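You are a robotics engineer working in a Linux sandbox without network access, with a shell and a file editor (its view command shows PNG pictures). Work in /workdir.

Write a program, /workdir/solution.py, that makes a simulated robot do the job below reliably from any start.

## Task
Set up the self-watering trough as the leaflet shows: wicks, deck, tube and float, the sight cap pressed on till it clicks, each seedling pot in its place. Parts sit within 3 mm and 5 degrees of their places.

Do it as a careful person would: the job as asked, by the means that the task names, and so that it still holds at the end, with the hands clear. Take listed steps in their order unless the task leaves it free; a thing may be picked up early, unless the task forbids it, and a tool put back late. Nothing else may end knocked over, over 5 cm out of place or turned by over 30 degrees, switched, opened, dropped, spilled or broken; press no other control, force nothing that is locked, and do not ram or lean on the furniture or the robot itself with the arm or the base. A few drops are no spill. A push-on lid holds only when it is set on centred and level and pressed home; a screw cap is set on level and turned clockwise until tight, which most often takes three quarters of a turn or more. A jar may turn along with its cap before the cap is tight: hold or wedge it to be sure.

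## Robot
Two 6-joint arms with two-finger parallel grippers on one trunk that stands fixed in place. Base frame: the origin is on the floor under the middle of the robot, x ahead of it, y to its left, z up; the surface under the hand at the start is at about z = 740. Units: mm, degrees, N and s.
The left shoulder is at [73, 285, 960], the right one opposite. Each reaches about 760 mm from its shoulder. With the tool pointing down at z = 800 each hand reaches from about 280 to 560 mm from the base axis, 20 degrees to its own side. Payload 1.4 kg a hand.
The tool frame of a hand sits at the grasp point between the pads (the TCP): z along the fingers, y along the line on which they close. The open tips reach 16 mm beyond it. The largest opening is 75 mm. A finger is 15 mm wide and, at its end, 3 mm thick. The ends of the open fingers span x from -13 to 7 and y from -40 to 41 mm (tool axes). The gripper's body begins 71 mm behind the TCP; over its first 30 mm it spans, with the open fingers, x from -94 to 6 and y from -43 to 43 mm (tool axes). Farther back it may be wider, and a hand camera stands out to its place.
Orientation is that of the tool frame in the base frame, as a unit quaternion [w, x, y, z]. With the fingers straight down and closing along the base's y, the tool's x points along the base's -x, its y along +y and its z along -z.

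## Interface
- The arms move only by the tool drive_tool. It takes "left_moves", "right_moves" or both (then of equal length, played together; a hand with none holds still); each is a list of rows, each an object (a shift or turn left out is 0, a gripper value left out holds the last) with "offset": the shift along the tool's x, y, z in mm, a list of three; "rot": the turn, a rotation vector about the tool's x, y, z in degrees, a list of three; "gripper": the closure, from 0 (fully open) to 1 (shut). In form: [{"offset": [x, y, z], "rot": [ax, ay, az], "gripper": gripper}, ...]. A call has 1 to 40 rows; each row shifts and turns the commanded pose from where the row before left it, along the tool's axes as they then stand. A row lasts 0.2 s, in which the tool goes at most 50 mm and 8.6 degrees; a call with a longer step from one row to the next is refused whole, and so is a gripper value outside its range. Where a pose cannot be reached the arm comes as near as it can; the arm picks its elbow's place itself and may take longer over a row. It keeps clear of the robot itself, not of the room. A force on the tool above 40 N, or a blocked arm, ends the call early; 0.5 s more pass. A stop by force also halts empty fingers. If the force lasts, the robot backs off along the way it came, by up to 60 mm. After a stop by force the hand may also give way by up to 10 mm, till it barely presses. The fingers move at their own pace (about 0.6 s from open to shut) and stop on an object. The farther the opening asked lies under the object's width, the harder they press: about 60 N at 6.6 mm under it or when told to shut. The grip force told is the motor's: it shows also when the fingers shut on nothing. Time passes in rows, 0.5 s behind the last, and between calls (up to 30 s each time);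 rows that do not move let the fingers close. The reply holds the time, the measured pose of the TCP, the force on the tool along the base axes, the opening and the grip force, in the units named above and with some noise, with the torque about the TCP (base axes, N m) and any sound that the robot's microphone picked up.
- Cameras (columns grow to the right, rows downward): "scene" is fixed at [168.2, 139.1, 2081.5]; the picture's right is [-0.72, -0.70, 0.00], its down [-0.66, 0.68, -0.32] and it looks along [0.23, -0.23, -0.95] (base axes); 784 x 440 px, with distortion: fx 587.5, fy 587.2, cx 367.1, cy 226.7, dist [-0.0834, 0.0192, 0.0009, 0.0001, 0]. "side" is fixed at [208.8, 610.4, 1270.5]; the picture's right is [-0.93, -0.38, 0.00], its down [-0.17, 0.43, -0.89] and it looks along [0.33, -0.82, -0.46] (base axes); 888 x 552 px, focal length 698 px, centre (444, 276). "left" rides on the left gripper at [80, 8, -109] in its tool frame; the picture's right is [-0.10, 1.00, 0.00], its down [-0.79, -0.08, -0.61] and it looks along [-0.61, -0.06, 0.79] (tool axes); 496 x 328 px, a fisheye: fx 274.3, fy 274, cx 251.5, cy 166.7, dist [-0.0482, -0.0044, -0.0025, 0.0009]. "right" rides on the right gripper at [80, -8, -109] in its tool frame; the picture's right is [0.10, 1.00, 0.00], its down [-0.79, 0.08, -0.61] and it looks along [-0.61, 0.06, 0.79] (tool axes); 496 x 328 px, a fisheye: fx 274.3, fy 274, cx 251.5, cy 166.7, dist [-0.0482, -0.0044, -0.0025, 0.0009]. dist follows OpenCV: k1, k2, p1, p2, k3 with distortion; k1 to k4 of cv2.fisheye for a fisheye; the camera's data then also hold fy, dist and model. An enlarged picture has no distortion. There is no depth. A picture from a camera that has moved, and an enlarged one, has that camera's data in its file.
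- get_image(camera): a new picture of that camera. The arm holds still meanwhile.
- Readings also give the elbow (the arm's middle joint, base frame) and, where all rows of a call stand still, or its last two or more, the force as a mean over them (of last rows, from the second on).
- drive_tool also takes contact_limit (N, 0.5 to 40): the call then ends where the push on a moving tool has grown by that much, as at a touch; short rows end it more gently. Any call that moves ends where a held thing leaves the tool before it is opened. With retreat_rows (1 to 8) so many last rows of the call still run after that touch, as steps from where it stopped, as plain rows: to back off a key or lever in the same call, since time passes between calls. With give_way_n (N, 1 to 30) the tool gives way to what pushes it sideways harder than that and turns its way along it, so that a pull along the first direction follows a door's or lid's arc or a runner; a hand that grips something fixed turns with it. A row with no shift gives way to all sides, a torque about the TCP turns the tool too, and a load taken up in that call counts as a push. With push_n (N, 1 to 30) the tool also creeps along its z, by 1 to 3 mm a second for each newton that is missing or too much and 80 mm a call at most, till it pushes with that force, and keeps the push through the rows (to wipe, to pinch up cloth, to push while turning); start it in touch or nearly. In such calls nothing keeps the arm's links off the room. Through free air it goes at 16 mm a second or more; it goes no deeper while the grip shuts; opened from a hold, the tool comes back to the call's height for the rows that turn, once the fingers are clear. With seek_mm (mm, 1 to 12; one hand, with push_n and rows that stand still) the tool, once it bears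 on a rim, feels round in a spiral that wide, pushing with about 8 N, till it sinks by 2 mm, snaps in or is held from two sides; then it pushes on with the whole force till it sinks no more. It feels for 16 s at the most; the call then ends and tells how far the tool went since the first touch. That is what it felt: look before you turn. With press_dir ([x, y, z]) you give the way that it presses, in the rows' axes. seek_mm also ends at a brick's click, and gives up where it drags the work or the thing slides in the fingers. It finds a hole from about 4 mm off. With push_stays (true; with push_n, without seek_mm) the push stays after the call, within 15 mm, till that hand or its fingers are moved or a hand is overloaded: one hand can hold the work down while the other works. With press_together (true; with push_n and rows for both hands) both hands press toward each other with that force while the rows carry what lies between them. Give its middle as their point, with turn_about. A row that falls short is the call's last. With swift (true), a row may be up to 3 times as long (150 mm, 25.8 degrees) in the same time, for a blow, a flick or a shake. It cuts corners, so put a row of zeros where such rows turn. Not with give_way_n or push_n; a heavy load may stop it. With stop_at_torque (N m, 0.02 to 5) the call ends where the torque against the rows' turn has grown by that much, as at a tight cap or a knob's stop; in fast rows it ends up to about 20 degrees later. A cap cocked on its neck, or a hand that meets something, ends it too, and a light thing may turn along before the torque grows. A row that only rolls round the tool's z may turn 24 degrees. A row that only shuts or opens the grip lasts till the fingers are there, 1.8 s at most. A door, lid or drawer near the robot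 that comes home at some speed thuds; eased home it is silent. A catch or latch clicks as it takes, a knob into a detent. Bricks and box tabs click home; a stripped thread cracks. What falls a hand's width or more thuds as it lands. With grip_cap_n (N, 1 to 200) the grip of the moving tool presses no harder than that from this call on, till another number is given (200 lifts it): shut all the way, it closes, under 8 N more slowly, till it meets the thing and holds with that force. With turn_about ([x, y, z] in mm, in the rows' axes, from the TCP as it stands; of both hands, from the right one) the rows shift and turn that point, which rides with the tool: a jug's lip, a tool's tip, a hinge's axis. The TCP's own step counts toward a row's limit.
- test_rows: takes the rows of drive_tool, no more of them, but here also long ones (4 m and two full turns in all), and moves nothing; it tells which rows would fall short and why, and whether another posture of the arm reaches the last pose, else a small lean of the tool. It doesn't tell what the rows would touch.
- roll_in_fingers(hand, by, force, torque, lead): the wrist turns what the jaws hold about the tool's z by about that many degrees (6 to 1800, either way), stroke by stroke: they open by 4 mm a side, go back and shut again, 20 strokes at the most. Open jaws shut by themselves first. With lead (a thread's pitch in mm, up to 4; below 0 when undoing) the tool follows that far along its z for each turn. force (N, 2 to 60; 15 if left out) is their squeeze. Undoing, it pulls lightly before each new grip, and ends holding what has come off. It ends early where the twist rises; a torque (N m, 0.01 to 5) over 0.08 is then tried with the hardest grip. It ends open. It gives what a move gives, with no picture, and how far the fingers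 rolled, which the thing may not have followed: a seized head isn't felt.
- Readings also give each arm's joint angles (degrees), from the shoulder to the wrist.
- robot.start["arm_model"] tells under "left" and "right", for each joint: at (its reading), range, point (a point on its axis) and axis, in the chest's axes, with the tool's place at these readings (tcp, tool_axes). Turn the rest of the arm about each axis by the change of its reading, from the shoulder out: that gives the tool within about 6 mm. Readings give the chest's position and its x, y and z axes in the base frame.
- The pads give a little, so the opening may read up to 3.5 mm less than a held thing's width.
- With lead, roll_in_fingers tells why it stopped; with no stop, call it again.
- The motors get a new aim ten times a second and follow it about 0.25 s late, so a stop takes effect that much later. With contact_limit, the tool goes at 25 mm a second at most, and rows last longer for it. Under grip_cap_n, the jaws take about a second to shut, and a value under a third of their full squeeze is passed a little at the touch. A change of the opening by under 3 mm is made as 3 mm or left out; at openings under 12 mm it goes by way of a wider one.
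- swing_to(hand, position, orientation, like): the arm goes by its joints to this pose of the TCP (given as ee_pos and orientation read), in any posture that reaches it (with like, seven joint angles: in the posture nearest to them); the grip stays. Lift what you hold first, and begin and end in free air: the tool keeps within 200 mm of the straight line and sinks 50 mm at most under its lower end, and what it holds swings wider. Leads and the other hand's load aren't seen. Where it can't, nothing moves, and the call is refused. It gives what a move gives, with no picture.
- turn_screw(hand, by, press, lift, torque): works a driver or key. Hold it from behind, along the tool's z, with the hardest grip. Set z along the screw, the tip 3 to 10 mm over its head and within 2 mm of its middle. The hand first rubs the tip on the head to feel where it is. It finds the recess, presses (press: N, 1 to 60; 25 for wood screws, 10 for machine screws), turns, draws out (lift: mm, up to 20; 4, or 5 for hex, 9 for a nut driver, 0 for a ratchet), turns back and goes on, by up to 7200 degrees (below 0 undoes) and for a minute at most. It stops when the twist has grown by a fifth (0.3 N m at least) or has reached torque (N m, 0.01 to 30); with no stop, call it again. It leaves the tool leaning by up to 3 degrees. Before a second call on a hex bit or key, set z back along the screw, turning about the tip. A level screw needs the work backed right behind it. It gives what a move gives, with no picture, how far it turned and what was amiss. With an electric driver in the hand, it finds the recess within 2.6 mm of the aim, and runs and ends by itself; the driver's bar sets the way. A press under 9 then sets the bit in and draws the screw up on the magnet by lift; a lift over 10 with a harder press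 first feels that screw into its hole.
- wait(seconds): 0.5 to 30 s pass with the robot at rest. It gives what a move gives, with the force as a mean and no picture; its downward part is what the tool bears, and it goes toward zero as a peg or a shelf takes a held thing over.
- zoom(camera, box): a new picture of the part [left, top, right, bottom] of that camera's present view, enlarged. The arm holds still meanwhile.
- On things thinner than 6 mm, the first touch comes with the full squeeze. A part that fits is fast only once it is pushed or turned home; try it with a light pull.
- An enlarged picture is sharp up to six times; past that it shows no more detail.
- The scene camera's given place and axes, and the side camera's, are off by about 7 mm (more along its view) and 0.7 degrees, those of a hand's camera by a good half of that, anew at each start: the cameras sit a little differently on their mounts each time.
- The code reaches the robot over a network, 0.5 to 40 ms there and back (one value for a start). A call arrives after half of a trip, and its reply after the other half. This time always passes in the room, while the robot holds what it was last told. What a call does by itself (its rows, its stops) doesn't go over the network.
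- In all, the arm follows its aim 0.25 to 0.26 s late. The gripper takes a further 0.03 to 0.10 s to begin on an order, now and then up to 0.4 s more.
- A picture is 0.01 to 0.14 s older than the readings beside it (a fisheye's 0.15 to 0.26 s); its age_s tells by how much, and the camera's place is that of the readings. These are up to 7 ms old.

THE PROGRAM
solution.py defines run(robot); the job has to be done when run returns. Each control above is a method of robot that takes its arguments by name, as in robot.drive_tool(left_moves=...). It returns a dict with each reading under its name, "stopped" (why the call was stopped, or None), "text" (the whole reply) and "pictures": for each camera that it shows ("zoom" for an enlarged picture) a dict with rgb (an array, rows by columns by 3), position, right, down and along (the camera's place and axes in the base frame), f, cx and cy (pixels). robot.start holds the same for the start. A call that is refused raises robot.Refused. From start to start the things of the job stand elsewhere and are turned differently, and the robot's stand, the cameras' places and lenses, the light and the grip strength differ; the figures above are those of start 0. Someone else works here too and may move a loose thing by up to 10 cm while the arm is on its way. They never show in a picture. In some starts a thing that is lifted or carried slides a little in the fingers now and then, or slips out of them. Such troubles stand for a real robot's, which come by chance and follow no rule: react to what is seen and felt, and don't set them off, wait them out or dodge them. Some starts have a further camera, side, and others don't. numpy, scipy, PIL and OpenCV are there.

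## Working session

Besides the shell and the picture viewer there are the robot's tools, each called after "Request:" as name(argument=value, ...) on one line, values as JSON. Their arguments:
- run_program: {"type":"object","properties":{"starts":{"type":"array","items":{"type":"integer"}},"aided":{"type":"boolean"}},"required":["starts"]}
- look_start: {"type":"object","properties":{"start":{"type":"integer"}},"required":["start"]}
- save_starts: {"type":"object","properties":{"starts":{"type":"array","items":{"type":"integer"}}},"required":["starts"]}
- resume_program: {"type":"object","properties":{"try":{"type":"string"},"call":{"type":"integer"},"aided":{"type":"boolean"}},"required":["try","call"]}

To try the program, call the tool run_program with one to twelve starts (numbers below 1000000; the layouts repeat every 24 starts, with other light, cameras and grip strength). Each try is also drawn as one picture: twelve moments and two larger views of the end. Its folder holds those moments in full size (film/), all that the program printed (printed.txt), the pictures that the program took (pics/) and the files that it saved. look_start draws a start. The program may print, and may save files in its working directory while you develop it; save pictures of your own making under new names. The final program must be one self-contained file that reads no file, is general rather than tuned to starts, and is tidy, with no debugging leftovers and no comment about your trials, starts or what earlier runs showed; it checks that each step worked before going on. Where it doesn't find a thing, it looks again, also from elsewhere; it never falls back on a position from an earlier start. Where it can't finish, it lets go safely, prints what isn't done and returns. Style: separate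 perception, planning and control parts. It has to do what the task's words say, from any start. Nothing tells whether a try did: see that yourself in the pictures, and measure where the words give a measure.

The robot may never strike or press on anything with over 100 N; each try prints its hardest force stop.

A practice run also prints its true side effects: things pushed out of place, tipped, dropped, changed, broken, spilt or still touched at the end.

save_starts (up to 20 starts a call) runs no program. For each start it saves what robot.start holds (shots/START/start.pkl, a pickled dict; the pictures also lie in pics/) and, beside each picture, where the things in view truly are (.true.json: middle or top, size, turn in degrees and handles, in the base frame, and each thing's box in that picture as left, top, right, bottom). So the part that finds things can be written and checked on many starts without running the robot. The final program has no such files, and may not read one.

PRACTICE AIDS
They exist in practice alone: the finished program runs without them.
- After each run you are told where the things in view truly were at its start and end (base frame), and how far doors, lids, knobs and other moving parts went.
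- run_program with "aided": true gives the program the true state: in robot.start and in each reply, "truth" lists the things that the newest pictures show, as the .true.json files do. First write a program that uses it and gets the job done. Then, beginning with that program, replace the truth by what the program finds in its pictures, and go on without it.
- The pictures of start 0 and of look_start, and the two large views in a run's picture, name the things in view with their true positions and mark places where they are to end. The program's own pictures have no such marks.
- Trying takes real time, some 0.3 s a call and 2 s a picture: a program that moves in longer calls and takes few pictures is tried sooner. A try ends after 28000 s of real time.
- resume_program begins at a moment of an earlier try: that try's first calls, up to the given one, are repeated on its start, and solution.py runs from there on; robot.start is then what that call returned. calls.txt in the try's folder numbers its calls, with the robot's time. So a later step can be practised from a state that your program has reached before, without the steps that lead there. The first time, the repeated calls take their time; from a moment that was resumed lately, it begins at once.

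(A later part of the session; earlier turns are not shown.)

```bash
cd /workdir && cat src/h_hand.py src/i_handle.py src/j_job.py dev/log.py dev/build.py dev/lib.py dev/pl.py
```

```text
# ======================================================================================
# Control: one hand
# ======================================================================================

class Hand:
    """Drives one arm to true poses, keeping track of the pose that it was last told to take."""

    def __init__(self, robot, side, belief):
        self.robot, self.side = robot, side
        self.arm = Arm(robot.start["arm_model"][side], np.array(robot.start["chest position"]))
        self.reply = robot.start
        self.tool = ToolNode(belief, self.arm, *self._readings())
        self.camera = Camera(robot, side, belief, self.tool)
        self.command = self.tool.told
        self.held = self.held_gap = None
        self.parked = np.array([80 * np.sign(self.arm.base[1]), -5, 95, 75, 0, 0])

    def _readings(self):
        w, x, y, z = self.reply[self.side + "_orientation"]
        told = frame(Rotation.from_quat([x, y, z, w]).as_matrix(), self.reply[self.side + "_ee_pos"])
        return told, self.arm.angles(self.reply[self.side + "_joint angles"])

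    @property
    def pose(self):
        return self.tool.pose

    @property
    def joints(self):
        return self.tool.q + self.tool.error

    def outline(self):
        """The arm as a line of points."""
        pose, points, _ = self.arm.chain(self.joints)
        return np.vstack([points[:5], pose[:3, 3]])

    @property
    def gap(self):
        return self.reply[self.side + "_finger_gap"]

    @property
    def force(self):
        return np.array(self.reply[self.side + "_force"])

    def send(self, rows, **options):
        """Plays the rows; tells whether the call ran to its end."""
        self.reply = self.robot.drive_tool(**{self.side + "_moves": rows}, **options)
        self.tool.moved(*self._readings())
        for row in rows:
            self.command = twisted(self.command, np.r_[row.get("offset", [0] * 3), np.array(row.get("rot", [0] * 3)) * DEG])
        lag = twist_between(self.command, self.tool.told)
        lost = np.linalg.norm(lag[:3]) > 20 or np.linalg.norm(lag[3:]) > 5 * DEG
        if self.reply["stopped"] or lost:
            self.command = self.tool.told
        return not (self.reply["stopped"] or lost)

    def drive(self, commands, step, gap=None, **options):
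        """Goes through the commanded poses by at most `step` mm a row, and comes to rest."""
        rows, at = [], self.command
        for goal in commands:
            d = twist_between(at, goal)
            n = int(np.ceil(max(np.linalg.norm(d[:3]) / step, np.linalg.norm(d[3:]) / (min(step / 4, 7) * DEG), 1e-3)))
            poses = [blend(at, goal, i / n) for i in range(n + 1)]
            rows += [twist_between(a, b) for a, b in zip(poses, poses[1:])]
            at = goal
        rows = [{"offset": d[:3].tolist(), "rot": (d[3:] / DEG).tolist()} for d in rows + [np.zeros(6)]]
        if gap is not None:
            rows[0]["gripper"] = float(np.clip(1 - gap / FULL_GAP, 0, 1))
        return all(self.send(rows[i:i + 40], **options) for i in range(0, len(rows), 40))

    def follow(self, joint_path, step=35, gap=None):
        """Travels along a list of true joint angles."""
        return self.drive([self.arm.pose(q - self.tool.error) for q in joint_path], step, gap)

    def go(self, pose, step=12, gap=None, **options):
        """Moves straight to a true pose nearby, allowing for how far the arm now trails its command."""
        change = twist_between(self.tool.told, self.tool.told_for(pose))
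        return self.drive([twisted(self.command, change)], step, gap, **options)

    def settle(self, pose, within=0.7, tries=4):
        """Goes to the pose and corrects until the readings agree with it."""
        for _ in range(tries):
            miss = twist_between(self.pose, pose)
            if np.linalg.norm(miss[:3]) < within and np.linalg.norm(miss[3:]) < max(within, 0.6) * DEG:
                break
            if not self.go(pose):
                return False
        return True

    def open(self, gap):
        self.send([{"gripper": float(np.clip(1 - gap / FULL_GAP, 0, 1))}])

    def close(self, force):
        self.send([{"gripper": 1.0}], grip_cap_n=force)




# ======================================================================================
# Control: taking, carrying and placing parts
# ======================================================================================

class Trouble(Exception):
    """A step didn't go as planned; the bench has to be looked over again."""


class Handler:
    """Carries out hops, checking each stage by sight and touch."""

    def __init__(self, bench, eyes, planner, hands):
        self.bench, self.eyes, self.planner, self.hands = bench, eyes, planner, hands

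    # ---- travelling

    def balls(self, hand):
        balls = hand_balls(hand.gap)
        if hand.held:
            part = hand.held.kind.balls()
            balls = np.vstack([balls, np.c_[apply(hand.held.local, part[:, :3]), part[:, 3]]])
        return balls

    def swing(self, hand, q, gap=None):
        """Travels to the joint angles through free air."""
        room = self.planner.room()
        for _ in range(3):
            way = find_way(room, hand.arm, hand.joints, q, self.balls(hand))
            arrived = hand.follow(way[1:], 25 if hand.held else 35, gap)
            self.check_grip(hand)
            if arrived:
                return
            hand.go(shifted(hand.pose, 15 * UP))
        raise Trouble("the arm doesn't get through")

    def travel(self, hand, pose, gap=None):
        for other in self.hands:
            if other is not hand:
                self.park(other)
        self.swing(hand, hand.arm.solve(pose)[0], gap)
        hand.settle(pose, 2.5, 2)

    def park(self, hand):
        if np.abs(hand.joints - hand.parked).max() > 8:
            self.swing(hand, hand.parked)

    def check_grip(self, hand):
        if hand.held and hand.gap < hand.held_gap - 4:
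            thing, hand.held = hand.held, None
            thing.state = "lost"
            raise Trouble(f"the {thing.kind.name} slipped out of the fingers")

    # ---- looking

    def sight(self, hand, thing):
        """Makes sure that a loose thing and its neighbours are where they are thought to be."""
        near = [t for t in self.bench.standing([thing, self.bench.leaflet])
                if t.state == "loose" and np.linalg.norm(t.middle - thing.middle) < 110 + t.kind.radius]
        for t in [thing] + near:
            t.doubt(t.shake() / 8)
        spread = np.sqrt(np.trace(self.bench.belief.expect(hand.camera, thing)[1][:3, :3]))
        view = self.eyes.picture(hand, [thing], 12 + 2 * spread)
        if thing.kind.two_ended and not thing.sighted:
            self.eyes.check_ends(hand, view, thing)
        if not self.eyes.measure(hand, view, thing):
            thing.refute()
            raise Trouble(f"the {thing.kind.name} isn't where it was")
        thing.sighted = True
        view = self.eyes.picture(hand, [thing], 110)
        missing = [t for t in near if self.eyes.measure(hand, view, t) is False and t.in_full_view(hand.camera, view)]
        if missing and not all(t.rechecked for t in missing):
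            for t in missing:
                t.rechecked = True
            raise Trouble(f"the {missing[0].kind.name} may have been moved")

    def measure_held(self, hand):
        thing = hand.held
        thing.doubt(thing.shake() / 16)
        if self.eyes.measure(hand, self.eyes.picture(hand, [thing], 8), thing) is False:
            raise Trouble(f"the {thing.kind.name} isn't seen in the fingers")

    # ---- taking

    def approach(self, thing, hop):
        """Brings the open hand over the thing and looks at it."""
        gap, kind = opening(hop.grasp, hop.source), thing.kind
        top = max(prism[-1] for prism in kind.prisms(thing.pose))
        rise = max(top - hop.take[2, 3] + 30, 45)
        self.travel(hop.hand, hover_pose(self.planner.room(), hop.hand.arm, hop.take, rise, hand_balls(gap)), min(gap + 20, FULL_GAP))
        self.sight(hop.hand, thing)

    def take(self, thing, hop):
        hand, kind, gap = hop.hand, thing.kind, opening(hop.grasp, hop.source)
        grasp = inv(thing.pose) @ hop.take
        top = max(prism[-1] for prism in kind.prisms(thing.pose))
        above = shifted(hop.take, max(top - hop.take[2, 3] + 20, 20) * UP)
        hand.go(shifted(above, max(hand.pose[2, 3] - above[2, 3], 0) * UP), gap=gap)
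        hand.settle(above)
        for height in (min(above[2, 3] - hop.take[2, 3], 25), 0):
            if self.eyes.measure(hand, self.eyes.picture(hand, [thing], 8), thing) is False:
                hand.go(above)
                raise Trouble(f"the {kind.name} isn't where it was")
            hand.settle(shifted(thing.pose @ grasp, height * UP), 0.8)
        self.eyes.measure(hand, self.eyes.picture(hand, [thing], 8), thing)
        hand.settle(thing.pose @ grasp, 0.7)
        hand.close(kind.squeeze)
        if not -4 < hand.gap - hop.grasp.width < 3:
            hand.open(gap)
            hand.go(above)
            raise Trouble(f"the fingers didn't close well on the {kind.name}")
        thing.grip(hand.tool, hop.grasp)
        hand.held, hand.held_gap = thing, hand.gap
        hand.go(shifted(hand.pose, hop.source.rise * UP))
        self.check_grip(hand)
        self.measure_held(hand)

    # ---- placing

    def holding_at(self, hand, pose):
        """The tool's pose that brings the held part to a pose; a round part keeps its present spin."""
        thing = hand.held
        if thing.kind.round:
            pose = frame(turn_onto(thing.pose[:3, 2], pose[:3, 2]) @ thing.pose[:3, :3], pose[:3, 3])
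        return pose @ inv(thing.local)

    def carry(self, hand, sites):
        """Takes the held part to a place above the best of the sites."""
        placing = self.planner.placing(hand.held, hand, sites)
        if placing:
            self.travel(hand, shifted(placing[1], placing[0].rise * UP))
        return placing and placing[0]

    def release(self, hand, site):
        thing, hand.held = hand.held, None
        hand.open(min(hand.gap + 2 * site.play + 1, FULL_GAP))
        top = max(prism[-1] for prism in thing.kind.prisms(thing.pose))
        hand.go(shifted(hand.pose, max(top - hand.pose[2, 3] + 25, 25) * UP), 8)

    def set_down(self, hand, site):
        """Lowers the held part onto the table and lets it go."""
        thing = hand.held
        self.measure_held(hand)
        hand.settle(self.holding_at(hand, shifted(site.pose, 5 * UP)), 0.8)
        hand.settle(self.holding_at(hand, shifted(site.pose, -0.5 * UP)), 0.8, 2)
        pose = shifted(site.pose, (thing.pose - site.pose)[:3, 3] * (1, 1, 0))
        thing.rest(pose, 3, 4)
        self.release(hand, site)

    def align(self, hand, seat, height, within):
        """Holds the part `height` over its seat, looking and correcting until it is centred there."""
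        thing = hand.held
        for _ in range(6):
            hand.settle(self.holding_at(hand, shifted(seat.pose, height * UP)), within / 2, 5)
            view = hand.camera.look_at(seat.outline(thing), 8)
            for t in (seat.guide, thing):
                self.eyes.measure(hand, view, t)
            self.check_grip(hand)
            if seat.miss(thing) < within:
                return True
        return False

    def insert(self, hand, site):
        """Leads the held part through its seat's openings, one after the other, and lets it go there."""
        thing, seat = hand.held, site.seat
        self.measure_held(hand)
        for t in dict.fromkeys((self.bench.trough, seat.guide)):
            t.doubt(t.shake() / 8)
            if self.eyes.measure(hand, self.eyes.picture(hand, [t], 10), t) is False:
                raise Trouble(f"the {t.kind.name} isn't where it was")
        end = site.pose[2, 3] - seat.pose[2, 3]
        for height, within in seat.gates:
            self.align(hand, seat, height + 3, within)
        hand.settle(self.holding_at(hand, shifted(seat.pose, end * UP)), 1.0, 3)
        self.eyes.measure(hand, self.eyes.picture(hand, [thing], 8), thing)
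        thing.seat(seat)
        self.release(hand, site)
        self.eyes.measure(hand, self.eyes.picture(hand, [thing], 8), thing)


# ======================================================================================
# The job
# ======================================================================================

class Job:
    def __init__(self, robot):
        self.bench = Bench()
        self.hands = [Hand(robot, side, self.bench.belief) for side in ("left", "right")]
        self.eyes = Eyes(robot, self.bench, self.hands)
        self.planner = Planner(self.bench, self.hands)
        self.handler = Handler(self.bench, self.eyes, self.planner, self.hands)

    def prepare(self):
        for hand in self.hands:
            for gap in (75, 40):
                hand.open(gap)
                self.eyes.find_fingers(hand)
            hand.follow(np.linspace(hand.joints, hand.parked, 13)[1:])
        self.eyes.survey()
        trough = self.bench.trough
        hand = min(self.hands, key=lambda h: np.linalg.norm(h.arm.base - trough.middle))
        self.handler.travel(hand, viewpoint(self.planner.room(), hand.arm, trough.middle, 260), FULL_GAP)
        self.handler.sight(hand, trough)
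        self.eyes.map_clutter()

    def survey(self):
        for hand in self.hands:
            self.handler.park(hand)
        self.eyes.survey()

    def fetch(self, things, seats):
        """Brings one of the things to one of the seats."""
        seen = set()
        while True:
            plan = self.planner.next_hop(things, [site for seat in seats for site in seat.sites()])
            if not plan:
                raise Trouble(f"no way to bring the {things[0].kind.name} to its place")
            thing, hop = plan
            if (thing, hop.hand) not in seen:
                self.handler.approach(thing, hop)
                seen.add((thing, hop.hand))
                self.last = thing, hop.hand
                continue
            if np.linalg.norm(twist_between(hop.hand.pose, hop.take)[3:]) > 12 * DEG or (thing, hop.hand) != self.last:
                self.handler.approach(thing, hop)
            self.handler.take(thing, hop)
            seen.clear()
            site = self.handler.carry(hop.hand, hop.target.seat.sites() if hop.target.seat else [hop.target])
            if not site:
                raise Trouble("no way to place")
            if site.seat:
                self.handler.insert(hop.hand, site)
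                return thing, site.seat
            self.handler.set_down(hop.hand, site)

    def step(self, things, seats):
        for _ in range(4):
            try:
                return self.fetch(things, seats)
            except Trouble as trouble:
                print("Looking again:", trouble)
                if any(h.held for h in self.hands):
                    raise
                self.survey()
        raise Trouble("gave up")

    def run(self):
        b = self.bench
        self.prepare()
        wicks, seats = list(b.wicks), [Seat(b.trough, x, FLOOR, [(10, 1.2)], 62, 2.5, ((0, 0), (4, 1), (7, 3))) for x in WICK_SEATS]
        while wicks:
            wick, seat = self.step(wicks, seats)
            wicks.remove(wick), seats.remove(seat)
        self.step([b.deck], [Seat(b.trough, 0, LEDGE, [(12, 0.8)], 24, 5, ((0, 0),))])
        self.step([b.tube], [Seat(b.deck, TUBE_SEAT, FLOOR - LEDGE, [(45.6, 0.4), (10, 0.8)], 62, 4, ((0, 0), (4, 1)))])
        self.step([b.float], [Seat(b.tube, 0, 0, [(70, 0.5)], 80, 4, ((0, 0), (8, 0.5)))])
        self.step([b.cap], [Seat(b.tube, 0, 60, [(28, 1.5), (10, 0.3)], 38, 4, ((0, 0),))])
        for c in ("yellow", "pink", "blue"):
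            self.step([b.pots[c]], [Seat(b.deck, POT_SEATS[c], -26, [(30, 1.0)], 40, 2.5, ((0, 0), (5, 0.7), (10, 1.5), (17, 3)))])
        for hand in self.hands:
            self.handler.park(hand)


def run(robot):
    Job(robot).run()
import pickle as _pk, time as _time, traceback as _tb
np.set_printoptions(precision=2,suppress=True,linewidth=200)
_F=open('out.txt','w'); _S=dict(n=0,calls=0,truth=[],job=None)
def P(*a): print(*a,file=_F,flush=True)
def _dg(d): return d/np.r_[1,1,1,DEG,DEG,DEG]
_fit=fit_shape
def fit_shape(view,shape,T,cov,screens=()):
    f=_fit(view,shape,T,cov,screens); _S['last']=(view,shape,T,cov,screens,f); return f
_measure=Eyes.measure
def _m(self,hand,view,thing):
    _S['last']=None; before=thing.pose; T0,c0=self.belief.expect(hand.camera,thing); r=_measure(self,hand,view,thing)
    if _S['last']:
        _,shape,T,cov,screens,f=_S['last']; _S['n']+=1; n=_S['n']
        d=(hand.camera.pose[:3,:3]@(f.pose[:3,3]-T0[:3,3])) if f else None
        P(f"  m{n} c{view.call} {thing.kind.name}/{thing.state} {r}",f"n{f.count} found {f.found:.2f} score {f.score:.2f} sur {f.surprise(T0,c0):.0f} d {d} lean {angle_between(f.pose[:3,2],T0[:3,2]):.1f} at {thing.pose[:3,3]}" if f else '')
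        _pk.dump(dict(call=view.call,f=view.f,centre=view.centre,kind=thing.kind.name,T=T,cov=cov,fit=f and f.pose,gap=hand.gap,cam=hand.camera.pose,tool=hand.pose,
            screens=[(next((t.kind.name for t in self.bench.things if t.kind.screen is s),'hand'),p,g) for s,p,g in screens]),_M); _M.flush()
    return r
_M=open('meas.pkl','wb')
Eyes.measure=_m
_zoom=Camera.zoom
def _z(self,*a):
    v=_zoom(self,*a); v.call=_S['calls']; return v
Camera.zoom=_z
def _trace(cls,name,fmt=lambda *a,**k:''):
    f=getattr(cls,name)
    def g(self,*a,**k):
        P(f"{name} [c{_S['calls']}]",fmt(self,*a,**k)); return f(self,*a,**k)
    setattr(cls,name,g)
def _tl(T): return f"az {heading(-T[:3,0]):.0f} tilt {-np.arctan2(T[2,0],-T[2,2])/DEG:.0f} at {T[:3,3].round()}"
_trace(Handler,'approach',lambda s,t,h:f"{t.kind.name} {h.hand.side} {_tl(h.take)} -> {_tl(h.leave)} {'seat' if h.target.seat else 'stop'}")
_trace(Handler,'take',lambda s,t,h:f"{t.kind.name} {h.hand.side} {_tl(h.take)} w {h.grasp.width} play {h.source.play}")
_trace(Handler,'insert',lambda s,h,si:f"{_tl(h.pose)} drop {si.pose[2,3]-si.seat.pose[2,3]:.0f} gap {h.gap}")
_trace(Handler,'set_down',lambda s,h,si:f"{_tl(h.pose)} gap {h.gap}")
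_trace(Handler,'align',lambda s,h,se,z,w:f"{z}")
_trace(Handler,'release',lambda s,h,si:f"F {h.force}")
_trace(Eyes,'survey')
_miss=Seat.miss
def _ms(self,thing):
    r=_miss(self,thing); T=inv(self.pose)@thing.pose; P(f"   miss {r:.2f} rel {self.pose[:3,:3]@T[:3,3]} lean {np.hypot(*T[:2,2])/DEG:.1f}"); return r
Seat.miss=_ms
_settle=Hand.settle
def _st(self,pose,*a,**k):
    c=_S['calls']; r=_settle(self,pose,*a,**k); d=twist_between(self.pose,pose)
    if VERBOSE: P(f"   settle {_S['calls']-c} left {self.pose[:3,:3]@d[:3]} {np.linalg.norm(d[3:])/DEG:.1f} F {self.force}")
    return r
Hand.settle=_st
VERBOSE=True
class _Rob:
    def __init__(s,r): s.r=r; s.start=r.start; s.Refused=r.Refused
    def __getattr__(s,n):
        def call(**k):
            _S['calls']+=1; r=getattr(s.r,n)(**k)
            if r.get('stopped'): P('   STOP',_S['calls'],r['stopped'])
            if any(w in r['text'] for w in('sound','click','thud','hear')): P('   SOUND',_S['calls'],[l for l in r['text'].split('\n') if any(w in l for w in('sound','click','thud','hear'))])
            if r.get('truth'): _S['truth']=r['truth']
            return r
        return call
_run=run
_print=print
def print(*a,**k):
    _print(*a,**k)
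    if 'file' not in k: _print('!!',*a,file=_F,flush=True)
def run(robot):
    try: _run(_Rob(robot))
    except Exception: P(_tb.format_exc()); _print(_tb.format_exc()[-400:])
import glob,sys
src=''.join(open(f).read() for f in sorted(glob.glob('/workdir/src/*.py')))
for f in sys.argv[1:]: src+='\n\n'+open(f).read()
open('/workdir/solution.py','w').write(src.rstrip()+'\n'); compile(src,'s','exec')
import glob,os,sys,pickle,json
_src=''.join(open(f).read() for f in sorted(glob.glob('/workdir/src/*.py')))
open('/tmp/whole.py','w').write(_src)
exec(compile(_src,'/tmp/whole.py','exec'))
np.set_printoptions(precision=2,suppress=True,linewidth=200)
def draw(view,items,scale=1,screens=(),gain=1.0):
    im=np.clip(view.rgb[:,:,::-1]*float(gain),0,255).astype(np.uint8)
    im=cv2.resize(im,None,fx=scale,fy=scale,interpolation=cv2.INTER_CUBIC)
    for shape,T,col in items:
        s=Samples(view,shape,T,screens)
        for p in s.pixels: cv2.circle(im,tuple(np.round(((p+0.5)*scale-0.5)*16).astype(int)),12,col,-1,cv2.LINE_AA,4)
    return im
def grid(ims,n,out='/workdir/v/a.png'):
    h=max(i.shape[0] for i in ims); w=max(i.shape[1] for i in ims)
    ims=[cv2.copyMakeBorder(i,0,h-i.shape[0],0,w-i.shape[1],0) for i in ims]
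    while len(ims)%n: ims.append(np.zeros((h,w,3),np.uint8))
    cv2.imwrite(out,np.vstack([np.hstack(ims[i:i+n]) for i in range(0,len(ims),n)]))
def q2R(q): return Rotation.from_quat([q[1],q[2],q[3],q[0]]).as_matrix()
def adj(T):
    R,t=T[:3,:3],T[:3,3]; K=np.array([[0,-t[2],t[1]],[t[2],0,-t[0]],[-t[1],t[0],0]])
    return np.block([[R,K@R],[np.zeros((3,3)),R]])
from sv4 import *
class H:
    def __init__(s,arm,side): s.arm=arm; s.side=side
def world(s):
    R=pickle.load(open(f'/workdir/cache/sv{s}.pkl','rb')); B=Bench(); C=Clutter.__new__(Clutter); C.__dict__=R['clutter']; C.origin=C.origin-R['off']*(1,1,0); B.clutter=C
    C.front=C.origin[0]+6*C.table.any(1).argmax()
    for t,(st,T) in zip(B.things,R['poses']): t.state=st; t.local=shifted(T,-R['off']*(1,1,0))
    st=pickle.load(open(f'/workdir/shots/{s}/start.pkl','rb'))
    return B,[H(Arm(st['arm_model'][x],np.array(st['chest position'])),x) for x in('left','right')]
def seat(B,x,z,rise,play,drops=((0,0),)):
    return [Site(B.trough.pose@frame(None,(x,0,z+d)),rise-d,play,p,seat=(x,z)) for d,p in drops]
def tl(T): return int(round(np.arctan2(T[2,0],-T[2,2])/DEG*-1))
if __name__=='__main__':
  for s in map(int,sys.argv[1:]):
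    t0=time.time(); B,hands=world(s); Pn=Planner(B,hands); out=[]
    def do(things,targets):
        for n in range(6):
            r=Pn.next_hop(things,targets)
            if not r: out.append(things[0].kind.name.upper()+'-FAIL'); things[0].state='seated'; things[0].local=targets[0].pose; return things[0],targets[0]
            t,h=r; room=Pn.room(t)
            c=[float(room.arm_clearance(h.hand.arm,h.hand.arm.solve(T)[0],hand_balls(opening(h.grasp,si)))) for T,si in((h.take,h.source),(h.leave,h.target))]
            out.append(('' if h.target.seat else '~')+f"{t.kind.name[:4]}{'L' if h.hand.side=='left' else ''}:{tl(h.leave)}"+(f'({c[0]:.0f},{c[1]:.0f})' if min(c)<5 else '')+(f'^{h.target.pose[2,3]-TABLE-h.target.seat[1]:.0f}' if h.target.penalty and h.target.seat else ''))
            t.local=h.target.pose
            if h.target.seat: t.state='seated'; t.local=B.trough.pose@frame(None,(h.target.seat[0],0,h.target.seat[1])); return t,h.target
        out.append('LOOP'); return things[0],targets[0]
    w=list(B.wicks); xs=list(WICK_SEATS)
    for i in range(3):
        t,si=do(w,[a for x in xs for a in seat(B,x,FLOOR,62,2.5,((0,0),(4,1),(7,3)))]); w.remove(t); xs.remove(si.seat[0])
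    do([B.deck],seat(B,0,LEDGE,22,5))
    do([B.tube],seat(B,98,FLOOR,62,4,((0,0),(4,1))))
    do([B.float],seat(B,98,FLOOR,80,4,((0,0),(8,0.5))))
    do([B.cap],seat(B,98,FLOOR+60,38,4))
    for c in('yellow','pink','blue'): do([B.pots[c]],seat(B,POT_SEATS[c],24,40,2.5,((0,0),(5,0.7),(10,1.5),(17,3))))
    print(s,' '.join(out),f'[{time.time()-t0:.0f}]',flush=True)
```

```bash
cd /workdir && ls runs runs/012* runs/013* | head -80; ls start0/pics; cat dev/e_servo.py; grep -v "settle\|  m[0-9]" runs/012*/out.txt | cut -c1-200 | tail -60
```

```text
runs:
003_start0
005_start0
006_start0
007_start0
008_start0
008_start1
008_start6
009_start10
009_start11
009_start12
009_start13
009_start14
009_start2
009_start3
009_start4
009_start5
009_start7
009_start8
009_start9
010_start15
010_start16
010_start17
010_start18
010_start19
010_start20
010_start21
010_start22
010_start23
011_start0
011_start3
012_start3
013_start3
013_start5

runs/012_start3:
calls.txt
film
film.png
meas.pkl
out.txt
pics
printed.txt
solution.py

runs/013_start3:
calls.txt
data.pkl
film
film.png
out.txt
pics
printed.txt
solution.py

runs/013_start5:
calls.txt
data.pkl
film
film.png
out.txt
pics
printed.txt
solution.py
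000_left.json
000_left.png
000_right.json
000_right.png
000_scene.json
000_scene.png
000_side.json
000_side.png
import pickle as _pk
def run(robot):
    b=Belief(); h=Hand(robot,'right',b); L=[]; F=open('out.txt','w')
    T=frame(tool_rotation(10,25),(540,-220,900)); q0=h.arm.solve(T)[0]
    h.follow(np.linspace(h.joints,q0,8)[1:])
    def step(q,tag,wait=False):
        d=twist_between(h.command,h.arm.pose(q)); h.send([{"offset":d[:3].tolist(),"rot":(d[3:]/DEG).tolist()}])
        a=h.tool.q.copy(); t=h.reply['time']; told=h.tool.told; w=None
        if wait: h.reply=robot.wait(seconds=1.0); w=h._readings()
        L.append((tag,q.copy(),a,told,t,w,h.force))
    step(q0,'s',True)
    amp=np.array([.06,.06,.08,.15,.15,.2]); q=q0.copy()
    for sgn,n in((1,12),(-1,20),(1,16),(-1,8)):
        for i in range(n): q=q+sgn*amp; step(q,'ramp',i%4==3)
    rng=np.random.default_rng(0)
    for i in range(30): q=q0+rng.standard_normal(6)*amp*12; step(q,'rand',i%3==0)
    _pk.dump((L,h.arm.__dict__),open('data.pkl','wb'))
    # keep-out near the shoulder
    h.follow([h.arm.solve(frame(tool_rotation(10,20),(400,-260,900)))[0]])
    for x,z,tilt in((264,830,22),(264,900,22),(264,960,22),(264,900,0),(230,860,22),(300,900,22),(300,900,50)):
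        G=frame(tool_rotation(10,tilt),(x,-261,z)); d=twist_between(h.command,G)
        r=robot.test_rows(right_moves=[{"offset":d[:3].tolist(),"rot":(d[3:]/DEG).tolist()}]); print(x,z,tilt,np.round(h.arm.solve(G)[0]),np.round(h.arm.solve(G)[1]),r['text'][:400],file=F)
    print(h.arm.limits,h.arm.base,h.reply['text'],file=F); F.close()
approach [c23] wick right az 10 tilt 22 at [ 409. -213.  777.] -> az 10 tilt 22 at [ 525. -224.  786.] seat
take [c26] wick right az 10 tilt 22 at [ 413. -218.  777.] w 14 play 7.0
insert [c49] az 10 tilt 20 at [ 529. -231.  846.] drop 0 gap 12.9
align [c51] 13
   miss 0.68 rel [ 0.05 -0.68  8.67] lean 0.2
release [c60] F [-0.7  0.4  0.8]
approach [c63] wick right az 20 tilt 22 at [ 432. -252.  776.] -> az 20 tilt 22 at [ 524. -149.  786.] seat
take [c66] wick right az 20 tilt 22 at [ 432. -252.  776.] w 14 play 7.0
insert [c89] az 20 tilt 21 at [ 528. -148.  849.] drop 0 gap 12.9
align [c91] 13
   miss 0.44 rel [ 0.42 -0.26 10.39] lean 0.2
release [c100] F [0.5 0.3 0.7]
approach [c103] wick right az 70 tilt 15 at [ 381. -251.  777.] -> az 20 tilt 15 at [524. -91. 786.] seat
take [c106] wick right az 70 tilt 15 at [ 382. -251.  777.] w 14 play 7.0
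insert [c127] az 10 tilt 13 at [524. -90. 848.] drop 0 gap 12.9
align [c129] 13
   miss 3.06 rel [-2.95 -0.55 11.93] lean 0.7
   miss 3.83 rel [ 3.09  2.36 13.97] lean 0.5
   miss 0.64 rel [-0.05 -0.63 12.46] lean 0.2
release [c147] F [-1.9  0.4  1.8]
approach [c150] deck left az 51 tilt 15 at [550. 136. 766.] -> az -105 tilt 15 at [414.  78. 766.] stop
approach [c156] deck left az 49 tilt 29 at [565. 122. 765.] -> az -90 tilt 29 at [413.  80. 765.] stop
take [c160] deck left az 49 tilt 29 at [565. 122. 765.] w 12 play 7.0
set_down [c186] az -90 tilt 29 at [412.  79. 797.] gap 11.4
release [c193] F [-0.4  0.1  0.9]
approach [c195] deck right az 90 tilt 15 at [414.  71. 766.] -> az 1 tilt 15 at [ 534. -200.  816.] seat
take [c202] deck right az 90 tilt 15 at [413.  71. 766.] w 12 play 7.0
insert [c228] az 1 tilt 14 at [ 531. -200.  835.] drop 0 gap 11.6
align [c230] 15
   miss 1.44 rel [ 0.8   0.1  13.72] lean 0.2
   miss 0.72 rel [ 0.57  0.55 15.65] lean 0.4
release [c245] F [0.6 0.8 1.4]
approach [c248] tube right az 10 tilt 22 at [ 262. -267.  807.] -> az 0 tilt 22 at [ 534. -298.  820.] seat
take [c252] tube right az 10 tilt 22 at [ 264. -268.  808.] w 24 play 7.0
!! Looking again: the arm doesn't get through
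Traceback (most recent call last):
  File "solution.py", line 2003, in run
    try: _run(_Rob(robot))
         ~~~~^^^^^^^^^^^^^
  File "solution.py", line 1936, in run
    Job(robot).run()
    ~~~~~~~~~~~~~~^^
  File "solution.py", line 1926, in run
    self.step([b.tube], [Seat(b.deck, TUBE_SEAT, FLOOR - LEDGE, [(45.6, 0.4), (10, 0.8)], 62, 4, ((0, 0), (4, 1)))])
    ~~~~~~~~~^^^^^^^^^^^^^^^^^^^^^^^^^^^^^^^^^^^^^^^^^^^^^^^^^^^^^^^^^^^^^^^^^^^^^^^^^^^^^^^^^^^^^^^^^^^^^^^^^^^^^^^
  File "solution.py", line 1910, in step
    return self.fetch(things, seats)
           ~~~~~~~~~~^^^^^^^^^^^^^^^
  File "solution.py", line 1899, in fetch
    site = self.handler.carry(hop.hand, hop.target.seat.sites() if hop.target.seat else [hop.target])
  File "solution.py", line 1802, in carry
    self.travel(hand, shifted(placing[1], placing[0].rise * UP))
    ~~~~~~~~~~~^^^^^^^^^^^^^^^^^^^^^^^^^^^^^^^^^^^^^^^^^^^^^^^^^
  File "solution.py", line 1712, in travel
    self.swing(hand, hand.arm.solve(pose)[0], gap)
    ~~~~~~~~~~^^^^^^^^^^^^^^^^^^^^^^^^^^^^^^^^^^^^
  File "solution.py", line 1706, in swing
    raise Trouble("the arm doesn't get through")
<run_path>.Trouble: the arm doesn't get through
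```

View /workdir/start0/pics/000_side.png

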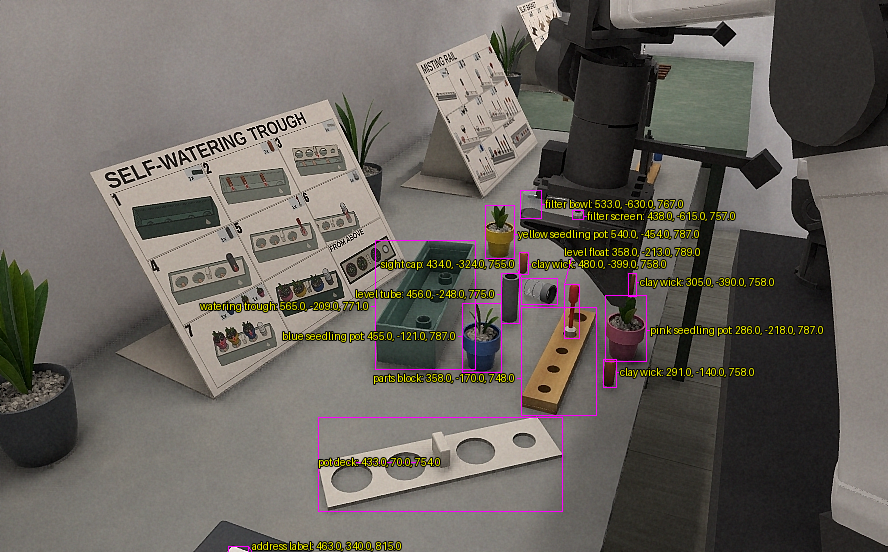

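```bash
cd /workdir && cat runs/013_start3/out.txt | cut -c1-900; tail -5 runs/012_start3/calls.txt | cut -c1-400; cat dev/sv4.py | cut -c1-220
```

```text
264 830 22 [ 11. -15. 154.  19.   0.   1.] 21.0 every row is in reach
264 900 22 [ 11. -24. 142.  40.   0.   1.] 33.0 every row is in reach
264 960 22 [ 11. -26. 129.  55.   0.   1.] 33.0 every row is in reach
264 900 0 [ 11.  -1. 124.  57.   0.   1.] 31.0 every row is in reach
230 860 22 [ 13. -30. 154.  33.   1.   3.] 21.0 right hand would fall short: row 1 (row 1: the arm would meet the robot's body; short by 35.0 mm and 0.0 degrees; no clear posture reaches the last pose from here; it does with the tool turned by [-27.0, -5.0, -11.0] degrees about the base axes)
300 900 22 [  9. -15. 136.  37.  -0.  -1.] 39.0 every row is in reach
300 900 50 [  9. -42. 161.  10.  -1.  -1.] 14.0 every row is in reach
[[-148.  -88.    2.  -88.  -88. -118.]
 [ 173.  118.  175.   88.   88.  118.]] [  60.  -300.   959.9] time: 110.5
left_ee_pos: [269.5, 32.6, 997.9]
left_orientation: [-0.004, 0.003, 1.0, 0.007]
left_force: [-0.9, -0.3, -0.3]
left_torque: [0.05, 0.01, 0.0]
left_finger_gap: 75.0
left_grasp_force: 0.1
left_joint angles: [46.7, 22.9, 0.0, 73.0, 85.0, 90.2, 46.4]
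left_elbow: [144.0, 210.9, 1202.9]
right_ee_pos: [400.9, -257.6, 899.6]
right_orientation: [0.171, -0.087, 0.981, 0.014]
right_force: [0.6, 0.2, 0.5]
right_torque: [0.01, 0.02, 0.0]
right_finger_gap: 75.0
right_grasp_force: 0.1
right_joint angles: [7.0, 9.6, 0.0, 112.5, 38.1, 89.0, -2.9]
right_elbow: [123.8, -292.0, 1220.1]
right joints allow a turn about the tool's z of: [120.0, -120.0]
chest position: [0.0, -0.0, 959.9]
chest axes: [[1.0, 0.0, 0.0], [0.0, 1.0, 0.0], [0.0, 0.0, 1.0]]
271 347.5 s drive_tool
272 348.2 s drive_tool
273 349.0 s drive_tool
274 349.8 s drive_tool
275 350.5 s drive_tool
from sv import *
import time
KN={'watering trough':TROUGH,'trough leaflet':LEAFLET,'pot deck':DECK,'parts block':BLOCK,'level float':FLOAT,'pink seedling pot':POTS['pink'],'yellow seedling pot':POTS['yellow'],'blue seedling pot':POTS['blue'],'level 
def arms_of(D): 
    st=D['start']; return [Arm(st['arm_model'][s],np.array(st['chest position'])) for s in('left','right')]
def joints(arm,q):
    T,p,_=arm.chain(np.array(q,float)); return np.vstack([p[:5],T[:3,3]])
if __name__=='__main__':
  for s in map(int,sys.argv[1:]):
    t0=time.time(); D=load(s); v=plan_view([View(t) for t in D['tiles']]); B=Bench(); eye=Node(B.belief,None,v.told,variances((7,7,12),0.7))
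    S=B.survey(eye,v,[joints(a,q) for a,q in zip(arms_of(D),D['q'])]); C=Clutter(S); tr=truth(s); out=[]
    for t in B.things:
        Ts=[truth_pose(x) for x in tr if KN.get(x['name']) is t.kind]
        if t.state=='lost': out.append(t.kind.name+' LOST'); continue
        if not Ts or t.kind is LEAFLET: continue
        T=min(Ts,key=lambda T:np.linalg.norm((T-t.pose)[:3,3])); d=(t.pose-T)[:3,3]
        if t.kind is TROUGH: d0=d; out.append(f'off {d0}')
        a=angle_between(T[:3,2],t.pose[:3,2]) if t.kind.round else angle_between(T[:3,0],t.pose[:3,0])
        if t.kind is BLOCK: a=min(a,180-a)
        if np.linalg.norm(d-d0)>7 or a>4: out.append(f'{t.kind.name} {d-d0} {a:.0f}')
    print(s,'; '.join(out),f'[{time.time()-t0:.0f}]',flush=True)
    pickle.dump(dict(poses=[(t.state,t.pose) for t in B.things],clutter=C.__dict__,off=d0),open(f'/workdir/cache/sv{s}.pkl','wb'))
    im=v.rgb[:,:,::-1].copy(); uu,vv=np.meshgrid(np.arange(v.size[0]),np.arange(v.size[1])); 
    X=np.stack([CORNER[0]+uu*PIXEL,CORNER[1]-vv*PIXEL,0*uu+TABLE+30],-1); m=(C.distance(X.reshape(-1,3))==0).reshape(uu.shape)
    im[m]=im[m]//2+np.array([0,0,120],np.uint8); m=~C.on_table(X)&~m; im[m]=im[m]//2+np.array([120,0,0],np.uint8)
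    for t in B.standing():
        cv2.polylines(im,[cv2.convexHull(np.rint(S.pixels(apply(t.pose,t.kind.corners()))).astype(np.int32))],True,(0,255,255),2)
    cv2.imwrite(f'/tmp/sv{s}.png',cv2.resize(im,None,fx=.36,fy=.36,interpolation=cv2.INTER_AREA))
```

```bash
cd /workdir && cat > dev/e_body.py <<'EOF'
import pickle as _pk
def run(robot):
    b=Belief(); hs=[Hand(robot,s,b) for s in('left','right')]; L=[]
    hs[0].follow(np.linspace(hs[0].joints,hs[0].parked,13)[1:])
    h=hs[1]; h.follow(np.linspace(h.joints,h.arm.solve(frame(tool_rotation(0,20),(450,-300,900)))[0],6)[1:])
    rng=np.random.default_rng(0)
    def test(poses,tag):
        rows=[]; at=h.command
        for G in poses:
            d=twist_between(at,G); rows.append({"offset":d[:3].tolist(),"rot":(d[3:]/DEG).tolist()}); at=G
        try: r=robot.test_rows(right_moves=rows)['text']
        except robot.Refused as e: r='REFUSED '+str(e)
        L.append((tag,np.array(poses),r))
    n=0
    while n<220:
        bearing=rng.uniform(-80,75); az=bearing+rng.uniform(-100,100)*(n%2*.7+.3); tilt=rng.uniform(-5,55); z=rng.uniform(770,1050)
        R=tool_rotation(az,tilt)
        poses=frame(R,h.arm.base*(1,1,0)+z*UP+np.outer(np.linspace(400,134,39),direction(bearing)))
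        q,s=h.arm.solve(poses); ok=s>1
        if not ok[0] or ok.sum()<15: continue
        k=ok.argmin() if not ok.all() else len(ok)
        test(poses[:k],'in'); n+=1
    n=0
    while n<120:
        q=rng.uniform(h.arm.limits[0]+2,h.arm.limits[1]-2); T=h.arm.pose(q); q2,s=h.arm.solve(T)
        if np.abs(q-q2).max()>1 or T[2,2]>-0.3 or T[0,3]<380 or not 760<T[2,3]<1050 or s<1: continue
        test(h.arm.pose(np.linspace(h.joints,q,21)[1:]),'q'); n+=1
    _pk.dump((L,h.arm.__dict__),open('data.pkl','wb'))
EOF
python3 dev/build.py dev/e_body.py
```

```text
(no output)
```

Request:
run_program(starts=[3])

```text
start 3: the program ran to its end; ended at 23 s after 342 calls; force stops 0; side effects: none; picture: runs/014_start3/film.png
truly, at the start (base frame, mm): watering trough middle [536.0, -190.0, 771.0], turned -88.0 degrees; clay wick middle [386.0, -249.0, 758.0], turned -36.0 degrees; clay wick middle [439.0, -251.0, 758.0], turned -81.0 degrees; clay wick middle [422.0, -218.0, 758.0], turned -65.0 degrees; pot deck middle [559.0, 136.0, 754.0], turned 141.0 degrees; level tube middle [266.0, -261.0, 775.0], turned 39.0 degrees; level float middle [334.0, -137.0, 789.0], turned -82.0 degrees; pink seedling pot middle [502.0, -426.0, 787.0], turned -95.0 degrees; yellow seedling pot middle [419.0, -472.0, 787.0], turned 170.0 degrees; blue seedling pot middle [388.0, -312.0, 787.0], turned -120.0 degrees; sight cap middle [419.0, -150.0, 755.0], turned 22.0 degrees; parts block middle [329.0, -94.0, 748.0], turned -82.0 degrees; filter screen middle [438.0, -565.0, 757.0], turned -90.0 degrees; valve wheel middle [348.0, -615.0, 753.0], turned -90.0 degrees; filter bowl middle [533.0, -580.0, 767.0], turned -90.0 degrees
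truly, at the end (base frame, mm): watering trough middle [536.0, -190.0, 771.0], turned -88.0 degrees; clay wick middle [386.0, -249.0, 758.0], turned -36.0 degrees; clay wick middle [439.0, -251.0, 758.0], turned -81.0 degrees; clay wick middle [422.0, -218.0, 758.0], turned -65.0 degrees; pot deck middle [559.0, 136.0, 754.0], turned 141.0 degrees; level tube middle [266.0, -261.0, 775.0], turned 39.0 degrees; level float middle [334.0, -137.0, 789.0], turned -82.0 degrees; pink seedling pot middle [502.0, -426.0, 787.0], turned -95.0 degrees; yellow seedling pot middle [419.0, -472.0, 787.0], turned 170.0 degrees; blue seedling pot middle [388.0, -312.0, 787.0], turned -120.0 degrees; sight cap middle [419.0, -150.0, 755.0], turned 22.0 degrees; parts block middle [329.0, -94.0, 748.0], turned -82.0 degrees; filter screen middle [438.0, -565.0, 757.0], turned -90.0 degrees; filter bowl middle [533.0, -580.0, 767.0], turned -90.0 degrees; valve wheel middle [348.0, -615.0, 753.0], turned -90.0 degrees; trough leaflet middle [802.0, -178.0, 873.0], turned -92.0 degrees
truly, parts that move: plant carton back bottom flap turns from 90 (shut) to 0 (open) degrees: 0 at the start, 0 to 0 on the way, 0 at the end; plant carton right bottom flap turns from 90 (shut) to 0 (open) degrees: -0 at the start, -0 to -0 on the way, -0 at the end
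```

```bash
cd /workdir; cat > dev/t_body.py <<'EOF'
from lib import *
import re
L,A=pickle.load(open(sorted(glob.glob('/workdir/runs/014*'))[0]+'/data.pkl','rb')); arm=Arm.__new__(Arm); arm.__dict__=A
from collections import Counter
print(Counter((t,re.sub(r'[-\d.]+','#',r.split(';')[0].split('(')[-1])[:90]) for t,p,r in L))
print([r for t,p,r in L if 'short' in r][:2])
EOF
cd dev && python3 t_body.py
```

```text
Counter({('in', "row #: the arm would meet the robot's body"): 136, ('q', 'every row is in reach'): 120, ('in', 'every row is in reach'): 84})
["right hand would fall short: row 39 (row 39: the arm would meet the robot's body; short by 4.0 mm and 0.0 degrees; no clear posture reaches the last pose from here; it does with the tool turned by [-11.0, 10.0, 0.0] degrees about the base axes)", "right hand would fall short: row 24, 25, 26 (row 24: the arm would meet the robot's body; short by 4.0 mm and 0.0 degrees; no clear posture reaches the last pose from here; it does with the tool turned by [1.0, 13.0, 7.0] degrees about the base axes)"]
```

```bash
cd /workdir && cat >> dev/t_body.py <<'EOF'
D=[]
for t,p,r in L:
    if t!='in': continue
    m=re.search(r'\(row (\d+): .*?short by ([\d.]+)',r)
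    k=int(m.group(1))-1 if m else len(p)
    D+= [(p[i],i>=k) for i in range(max(0,k-8),min(len(p),k+1))]
    if m:
        T=p[max(k-1,0)]; q=arm.solve(T)[0]; cam=apply(T,(85,0,-116))-arm.base
        if len(D)%3==0: print(k,len(p),T[:3,3].round(),'q',q.round(),'cam',cam.round(),round(np.hypot(*cam[:2])),m.group(2))
pickle.dump(D,open('/tmp/body.pkl','wb'))
EOF
cd dev && python3 t_body.py | tail -n +3
```

```text
38 39 [ 194. -255.  775.] q [ 15.   7. 152.  23.  -0.  10.] cam [ 54.  38. -66.] 66 4.0
19 39 [ 167. -552.  837.] q [-75. -11. 158.  -5. -18. -21.] cam [  11. -149.  -94.] 150 3.0
19 39 [214. -73. 812.] q [ 56.  13. 130.  37.  15.  88.] cam [ 59. 287. -58.] 293 3.0
35 39 [ 219. -329.  785.] q [ -8.  -3. 157.  17.  -2. -16.] cam [ 59. -42. -74.] 72 4.0
37 39 [ 202. -259.  899.] q [-26. -58. 161.  55. -48. -61.] cam [ 42. -62. -56.] 75 4.0
27 38 [ 121. -509.  778.] q [-85.   1. 159.   1. -26. -53.] cam [ -57. -148. -128.] 159 5.0
33 39 [ 210. -208.  914.] q [ 50. -47. 152.  44.  28.  39.] cam [ 10.  86. -13.] 87 4.0
27 39 [ 184. -121.  984.] q [ 57. -51. 144.  37.   2.   2.] cam [39. 64. 35.] 75 9.0
21 39 [183. -71. 790.] q [ 53.  18. 132.  30.  -1.  65.] cam [ 41. 248. -53.] 251 10.0
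16 39 [231. -59. 816.] q [ 54.   6. 140.   9.  -4.  -8.] cam [113. 129. -74.] 171 5.0
33 39 [ 234. -274.  791.] q [ 12.  -4. 155.  27.  18.  85.] cam [139. 138. -86.] 196 4.0
33 39 [ 235. -319.  934.] q [ -6. -32. 138.  54.   2.   4.] cam [57.  3. 53.] 57 9.0
19 27 [ 319. -389.  813.] q [-34.  -1. 164. -23. -33. -32.] cam [ 118. -115. -139.] 165 9.0
38 39 [ 198. -272.  858.] q [ 19. -18. 148.  47.  -2. -32.] cam [ 80. -43.   9.] 91 9.0
32 39 [ 217. -206.  837.] q [ 31. -16. 151.  30.  -6. -24.] cam [ 92.   2. -34.] 92 3.0
26 39 [ 212. -134.  842.] q [ 45. -13. 150.  21.  -8. -18.] cam [ 99.  53. -46.] 112 6.0
32 39 [ 126. -471.  824.] q [-60. -26. 163.  18.  18.  34.] cam [ 84. -40. -78.] 93 4.0
38 39 [ 105. -167.  881.] q [ 80. -29. 148.  60.  22.  87.] cam [-76. 149.  -4.] 167 7.0
30 39 [ 178. -458.  971.] q [-71. -56. 148.  41. -27. -23.] cam [  2. -73.  14.] 73 7.0
28 39 [ 125.  -99. 1004.] q [ 67. -56. 143.  39.  -7.  -5.] cam [32. 61. 44.] 69 5.0
31 39 [ 204. -176.  870.] q [ 24. -13. 142.  53. -33. -95.] cam [208.   5. -39.] 208 7.0
21 30 [ 320. -291.  818.] q [  9. -10. 163. -13.  15.  18.] cam [ 124.   44. -112.] 131 9.0
34 39 [ 227. -272.  983.] q [  6. -48. 136.  57.  -6.  -9.] cam [ 36. -11.  69.] 38 7.0
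34 39 [ 137. -451.  942.] q [-64. -33. 136.  57.  -3.  -8.] cam [  9. -52.  62.] 53 4.0
30 39 [ 235. -209.  916.] q [ 19. -44. 152.  36. -16. -21.] cam [76. -7. -8.] 76 5.0
29 39 [ 245. -214.  928.] q [ 27. -34. 142.  42.   5.   9.] cam [60. 48. 27.] 76 10.0
31 39 [ 220. -402.  844.] q [-26. -35. 164.  19.  12.  19.] cam [ 71.  -1. -67.] 71 6.0
30 39 [  98. -493.  876.] q [-77. -22. 146.  37.   7.  20.] cam [ 54. -75.  -5.] 92 9.0
28 39 [ 160. -486.  876.] q [-57. -31. 154.  26.  10.  16.] cam [ 68. -55. -32.] 88 6.0
38 39 [ 184. -367.  903.] q [  0. -40. 150.  62.  38.  77.] cam [ 98.  69. -19.] 120 9.0
32 39 [ 205. -188.  862.] q [ 39. -21. 149.  37.   8.  26.] cam [ 31.  87. -14.] 93 3.0
0 39 [172.  84. 864.] q [74. 27. 98. 40.  8. 28.] cam [ 30. 303. -11.] 304 39.0
8 36 [204.  20. 864.] q [ 65.  -2. 149. -17.  -3.  -3.] cam [ 92. 186. -87.] 208 8.0
28 39 [ 225. -169.  819.] q [ 29.  -9. 153.  22. -25. -59.] cam [168.   2. -79.] 168 6.0
25 39 [ 278. -380.  950.] q [-10. -49. 153.  25.  18.  14.] cam [97. -2. -8.] 97 4.0
```

```bash
cd /workdir && cat > dev/t_body2.py <<'EOF'
from lib import *
import re
L,A=pickle.load(open(sorted(glob.glob('/workdir/runs/014*'))[0]+'/data.pkl','rb')); arm=Arm.__new__(Arm); arm.__dict__=A
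rows=[]
for t,p,r in L:
    if t!='in': continue
    m=re.search(r'\(row (\d+): .*?short by ([\d.]+)',r)
    if m and int(m.group(1))==1: continue
    T=p[int(m.group(1))-1] if m else p[-1]; q=arm.solve(T)[0]; _,P,ax=arm.chain(q)
    B=hand_balls(75.); X=apply(T,B[:,:3])
    def cyl(X,r): 
        h=np.hypot(*(X[:,:2]-arm.base[:2]).T); v=np.maximum(np.maximum(X[:,2]-1000,820-X[:,2]),0); return (np.hypot(h,v)-r).min()
    plane=(np.hypot(np.maximum(X[:,0]-60,0),np.maximum(np.abs(X[:,1])-130,0))-B[:,3]).min()
    u=P[2]-P[1]; s=np.clip((X-P[1])@u/(u@u),0,1); up=(np.linalg.norm(X-P[1]-s[:,None]*u,axis=1)-B[:,3]).min()
    rows.append((bool(m),cyl(X,B[:,3]),plane,up,(X[:,0]-B[:,3]).min(),np.linalg.norm(P[4]-P[1]),q[2],*T[:3,3]))
R=np.array(rows); bad=R[R[:,0]>0]; good=R[R[:,0]==0]
print('cyl plane upper minx wrist q3')
print('good min',good[:,1:7].min(0), np.percentile(good[:,1:7],10,axis=0))
for c,pl,u in((50,50,45),(55,60,55),(60,70,60),(65,80,70)):
    m=(bad[:,1]>c)&(bad[:,2]>pl)&(bad[:,3]>u); print(c,pl,u,m.sum(),len(bad))
m=(bad[:,1]>55)&(bad[:,2]>60)&(bad[:,3]>55); print(bad[m][:,1:].round()[:40])
EOF
cd dev && python3 t_body2.py
```

```text
cyl plane upper minx wrist q3
good min [ 15.12 -21.    30.01 -55.5  102.69 110.12] [ 35.03  26.15  42.05  -4.18 171.21 119.36]
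50 50 45 68 133
55 60 55 51 133
60 70 60 44 133
65 80 70 38 133
[[ 104.  203.  121.  152.  153.  170.  298. -282.  771.]
 [ 319.  102.  249.  162.  377.   92.  293.    8.  819.]
 [ 118.  287.  131.   42.  177.  159.  164. -546.  837.]
 [ 125.  284.  127.  -24.  161.  161.  119. -503.  778.]
 [ 122.  199.  109.  149.  144.  159.  217. -431.  833.]
 [  95.  204.  113.  151.  144.  170.  305. -276.  811.]
 [  73.  181.   96.  132.  144.  164.  248. -410.  825.]
 [ 142.   91.  140.  142.  240.  142.  227.  -65.  816.]
 [ 112.  277.  103.  -15.  175.  146.  123. -472.  861.]
 [ 163.   91.  171.  150.  226.  150.  293.  -76.  833.]
 [  90.  190.  110.  148.  176.  157.  272. -394.  802.]
 [ 100.  110.  112.  156.  148.  157.  227. -275.  791.]
 [ 138.   96.  149.  147.  224.  148.  291. -128.  806.]
 [  97.  164.  115.  154.  145.  174.  318. -266.  794.]
 [ 105.  210.  115.  160.  147.  171.  304. -408.  826.]
 [ 132.  276.  134.  149.  167.  165.  313. -386.  813.]
 [  80.   75.   73.  127.  181.  151.  208. -140.  842.]
 [  60.  195.   81.   51.  122.  164.  124. -464.  824.]
 [ 147.  306.  155.   78.  187.  163.  145. -590.  816.]
 [ 151.  284.  169.  111.  205.  146.  204. -464.  771.]
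 [ 112.   70.  101.  118.  175.  143.  199. -181.  870.]
 [ 100.  147.  128.  154.  160.  164.  313. -292.  818.]
 [  92.   97.   86.  125.  216.  142.  216. -158.  803.]
 [  90.  153.  110.  140.  145.  158.  215. -304.  791.]
 [  75.   79.   57.   91.  200.  144.  198. -150.  848.]
 [ 117.  285.  113.  -31.  173.  144.  133. -475.  843.]
 [  91.  190.   94.  100.  130.  160.  219. -333.  821.]
 [  60.  170.   58.   63.  112.  158.  191. -330.  861.]
 [ 157.  310.  159.   84.  206.  141.  169. -497.  816.]
 [  73.  199.   57.  113.  183.  146.  181. -428.  849.]
 [  82.  116.  106.  138.  162.  160.  246. -174.  807.]
 [ 172.   93.  174.  152.  208.  152.  316. -153.  844.]
 [ 147.   86.  163.  140.  211.  154.  233.  -44.  822.]
 [ 167.   76.  145.  135.  296.  120.  209.  -62.  833.]
 [  66.   77.   76.   84.  120.  167.  239. -164.  890.]
 [ 108.  109.  109.  157.  145.  156.  250. -309.  826.]
 [ 201.   97.  217.  157.  253.  145.  225.    2.  804.]
 [ 131.  294.  152.   94.  183.  162.  233. -530.  807.]
 [  62.  211.   84.   95.  145.  163.  232. -434.  826.]
 [  94.  124.  107.  150.  144.  155.  217. -259.  815.]]
```

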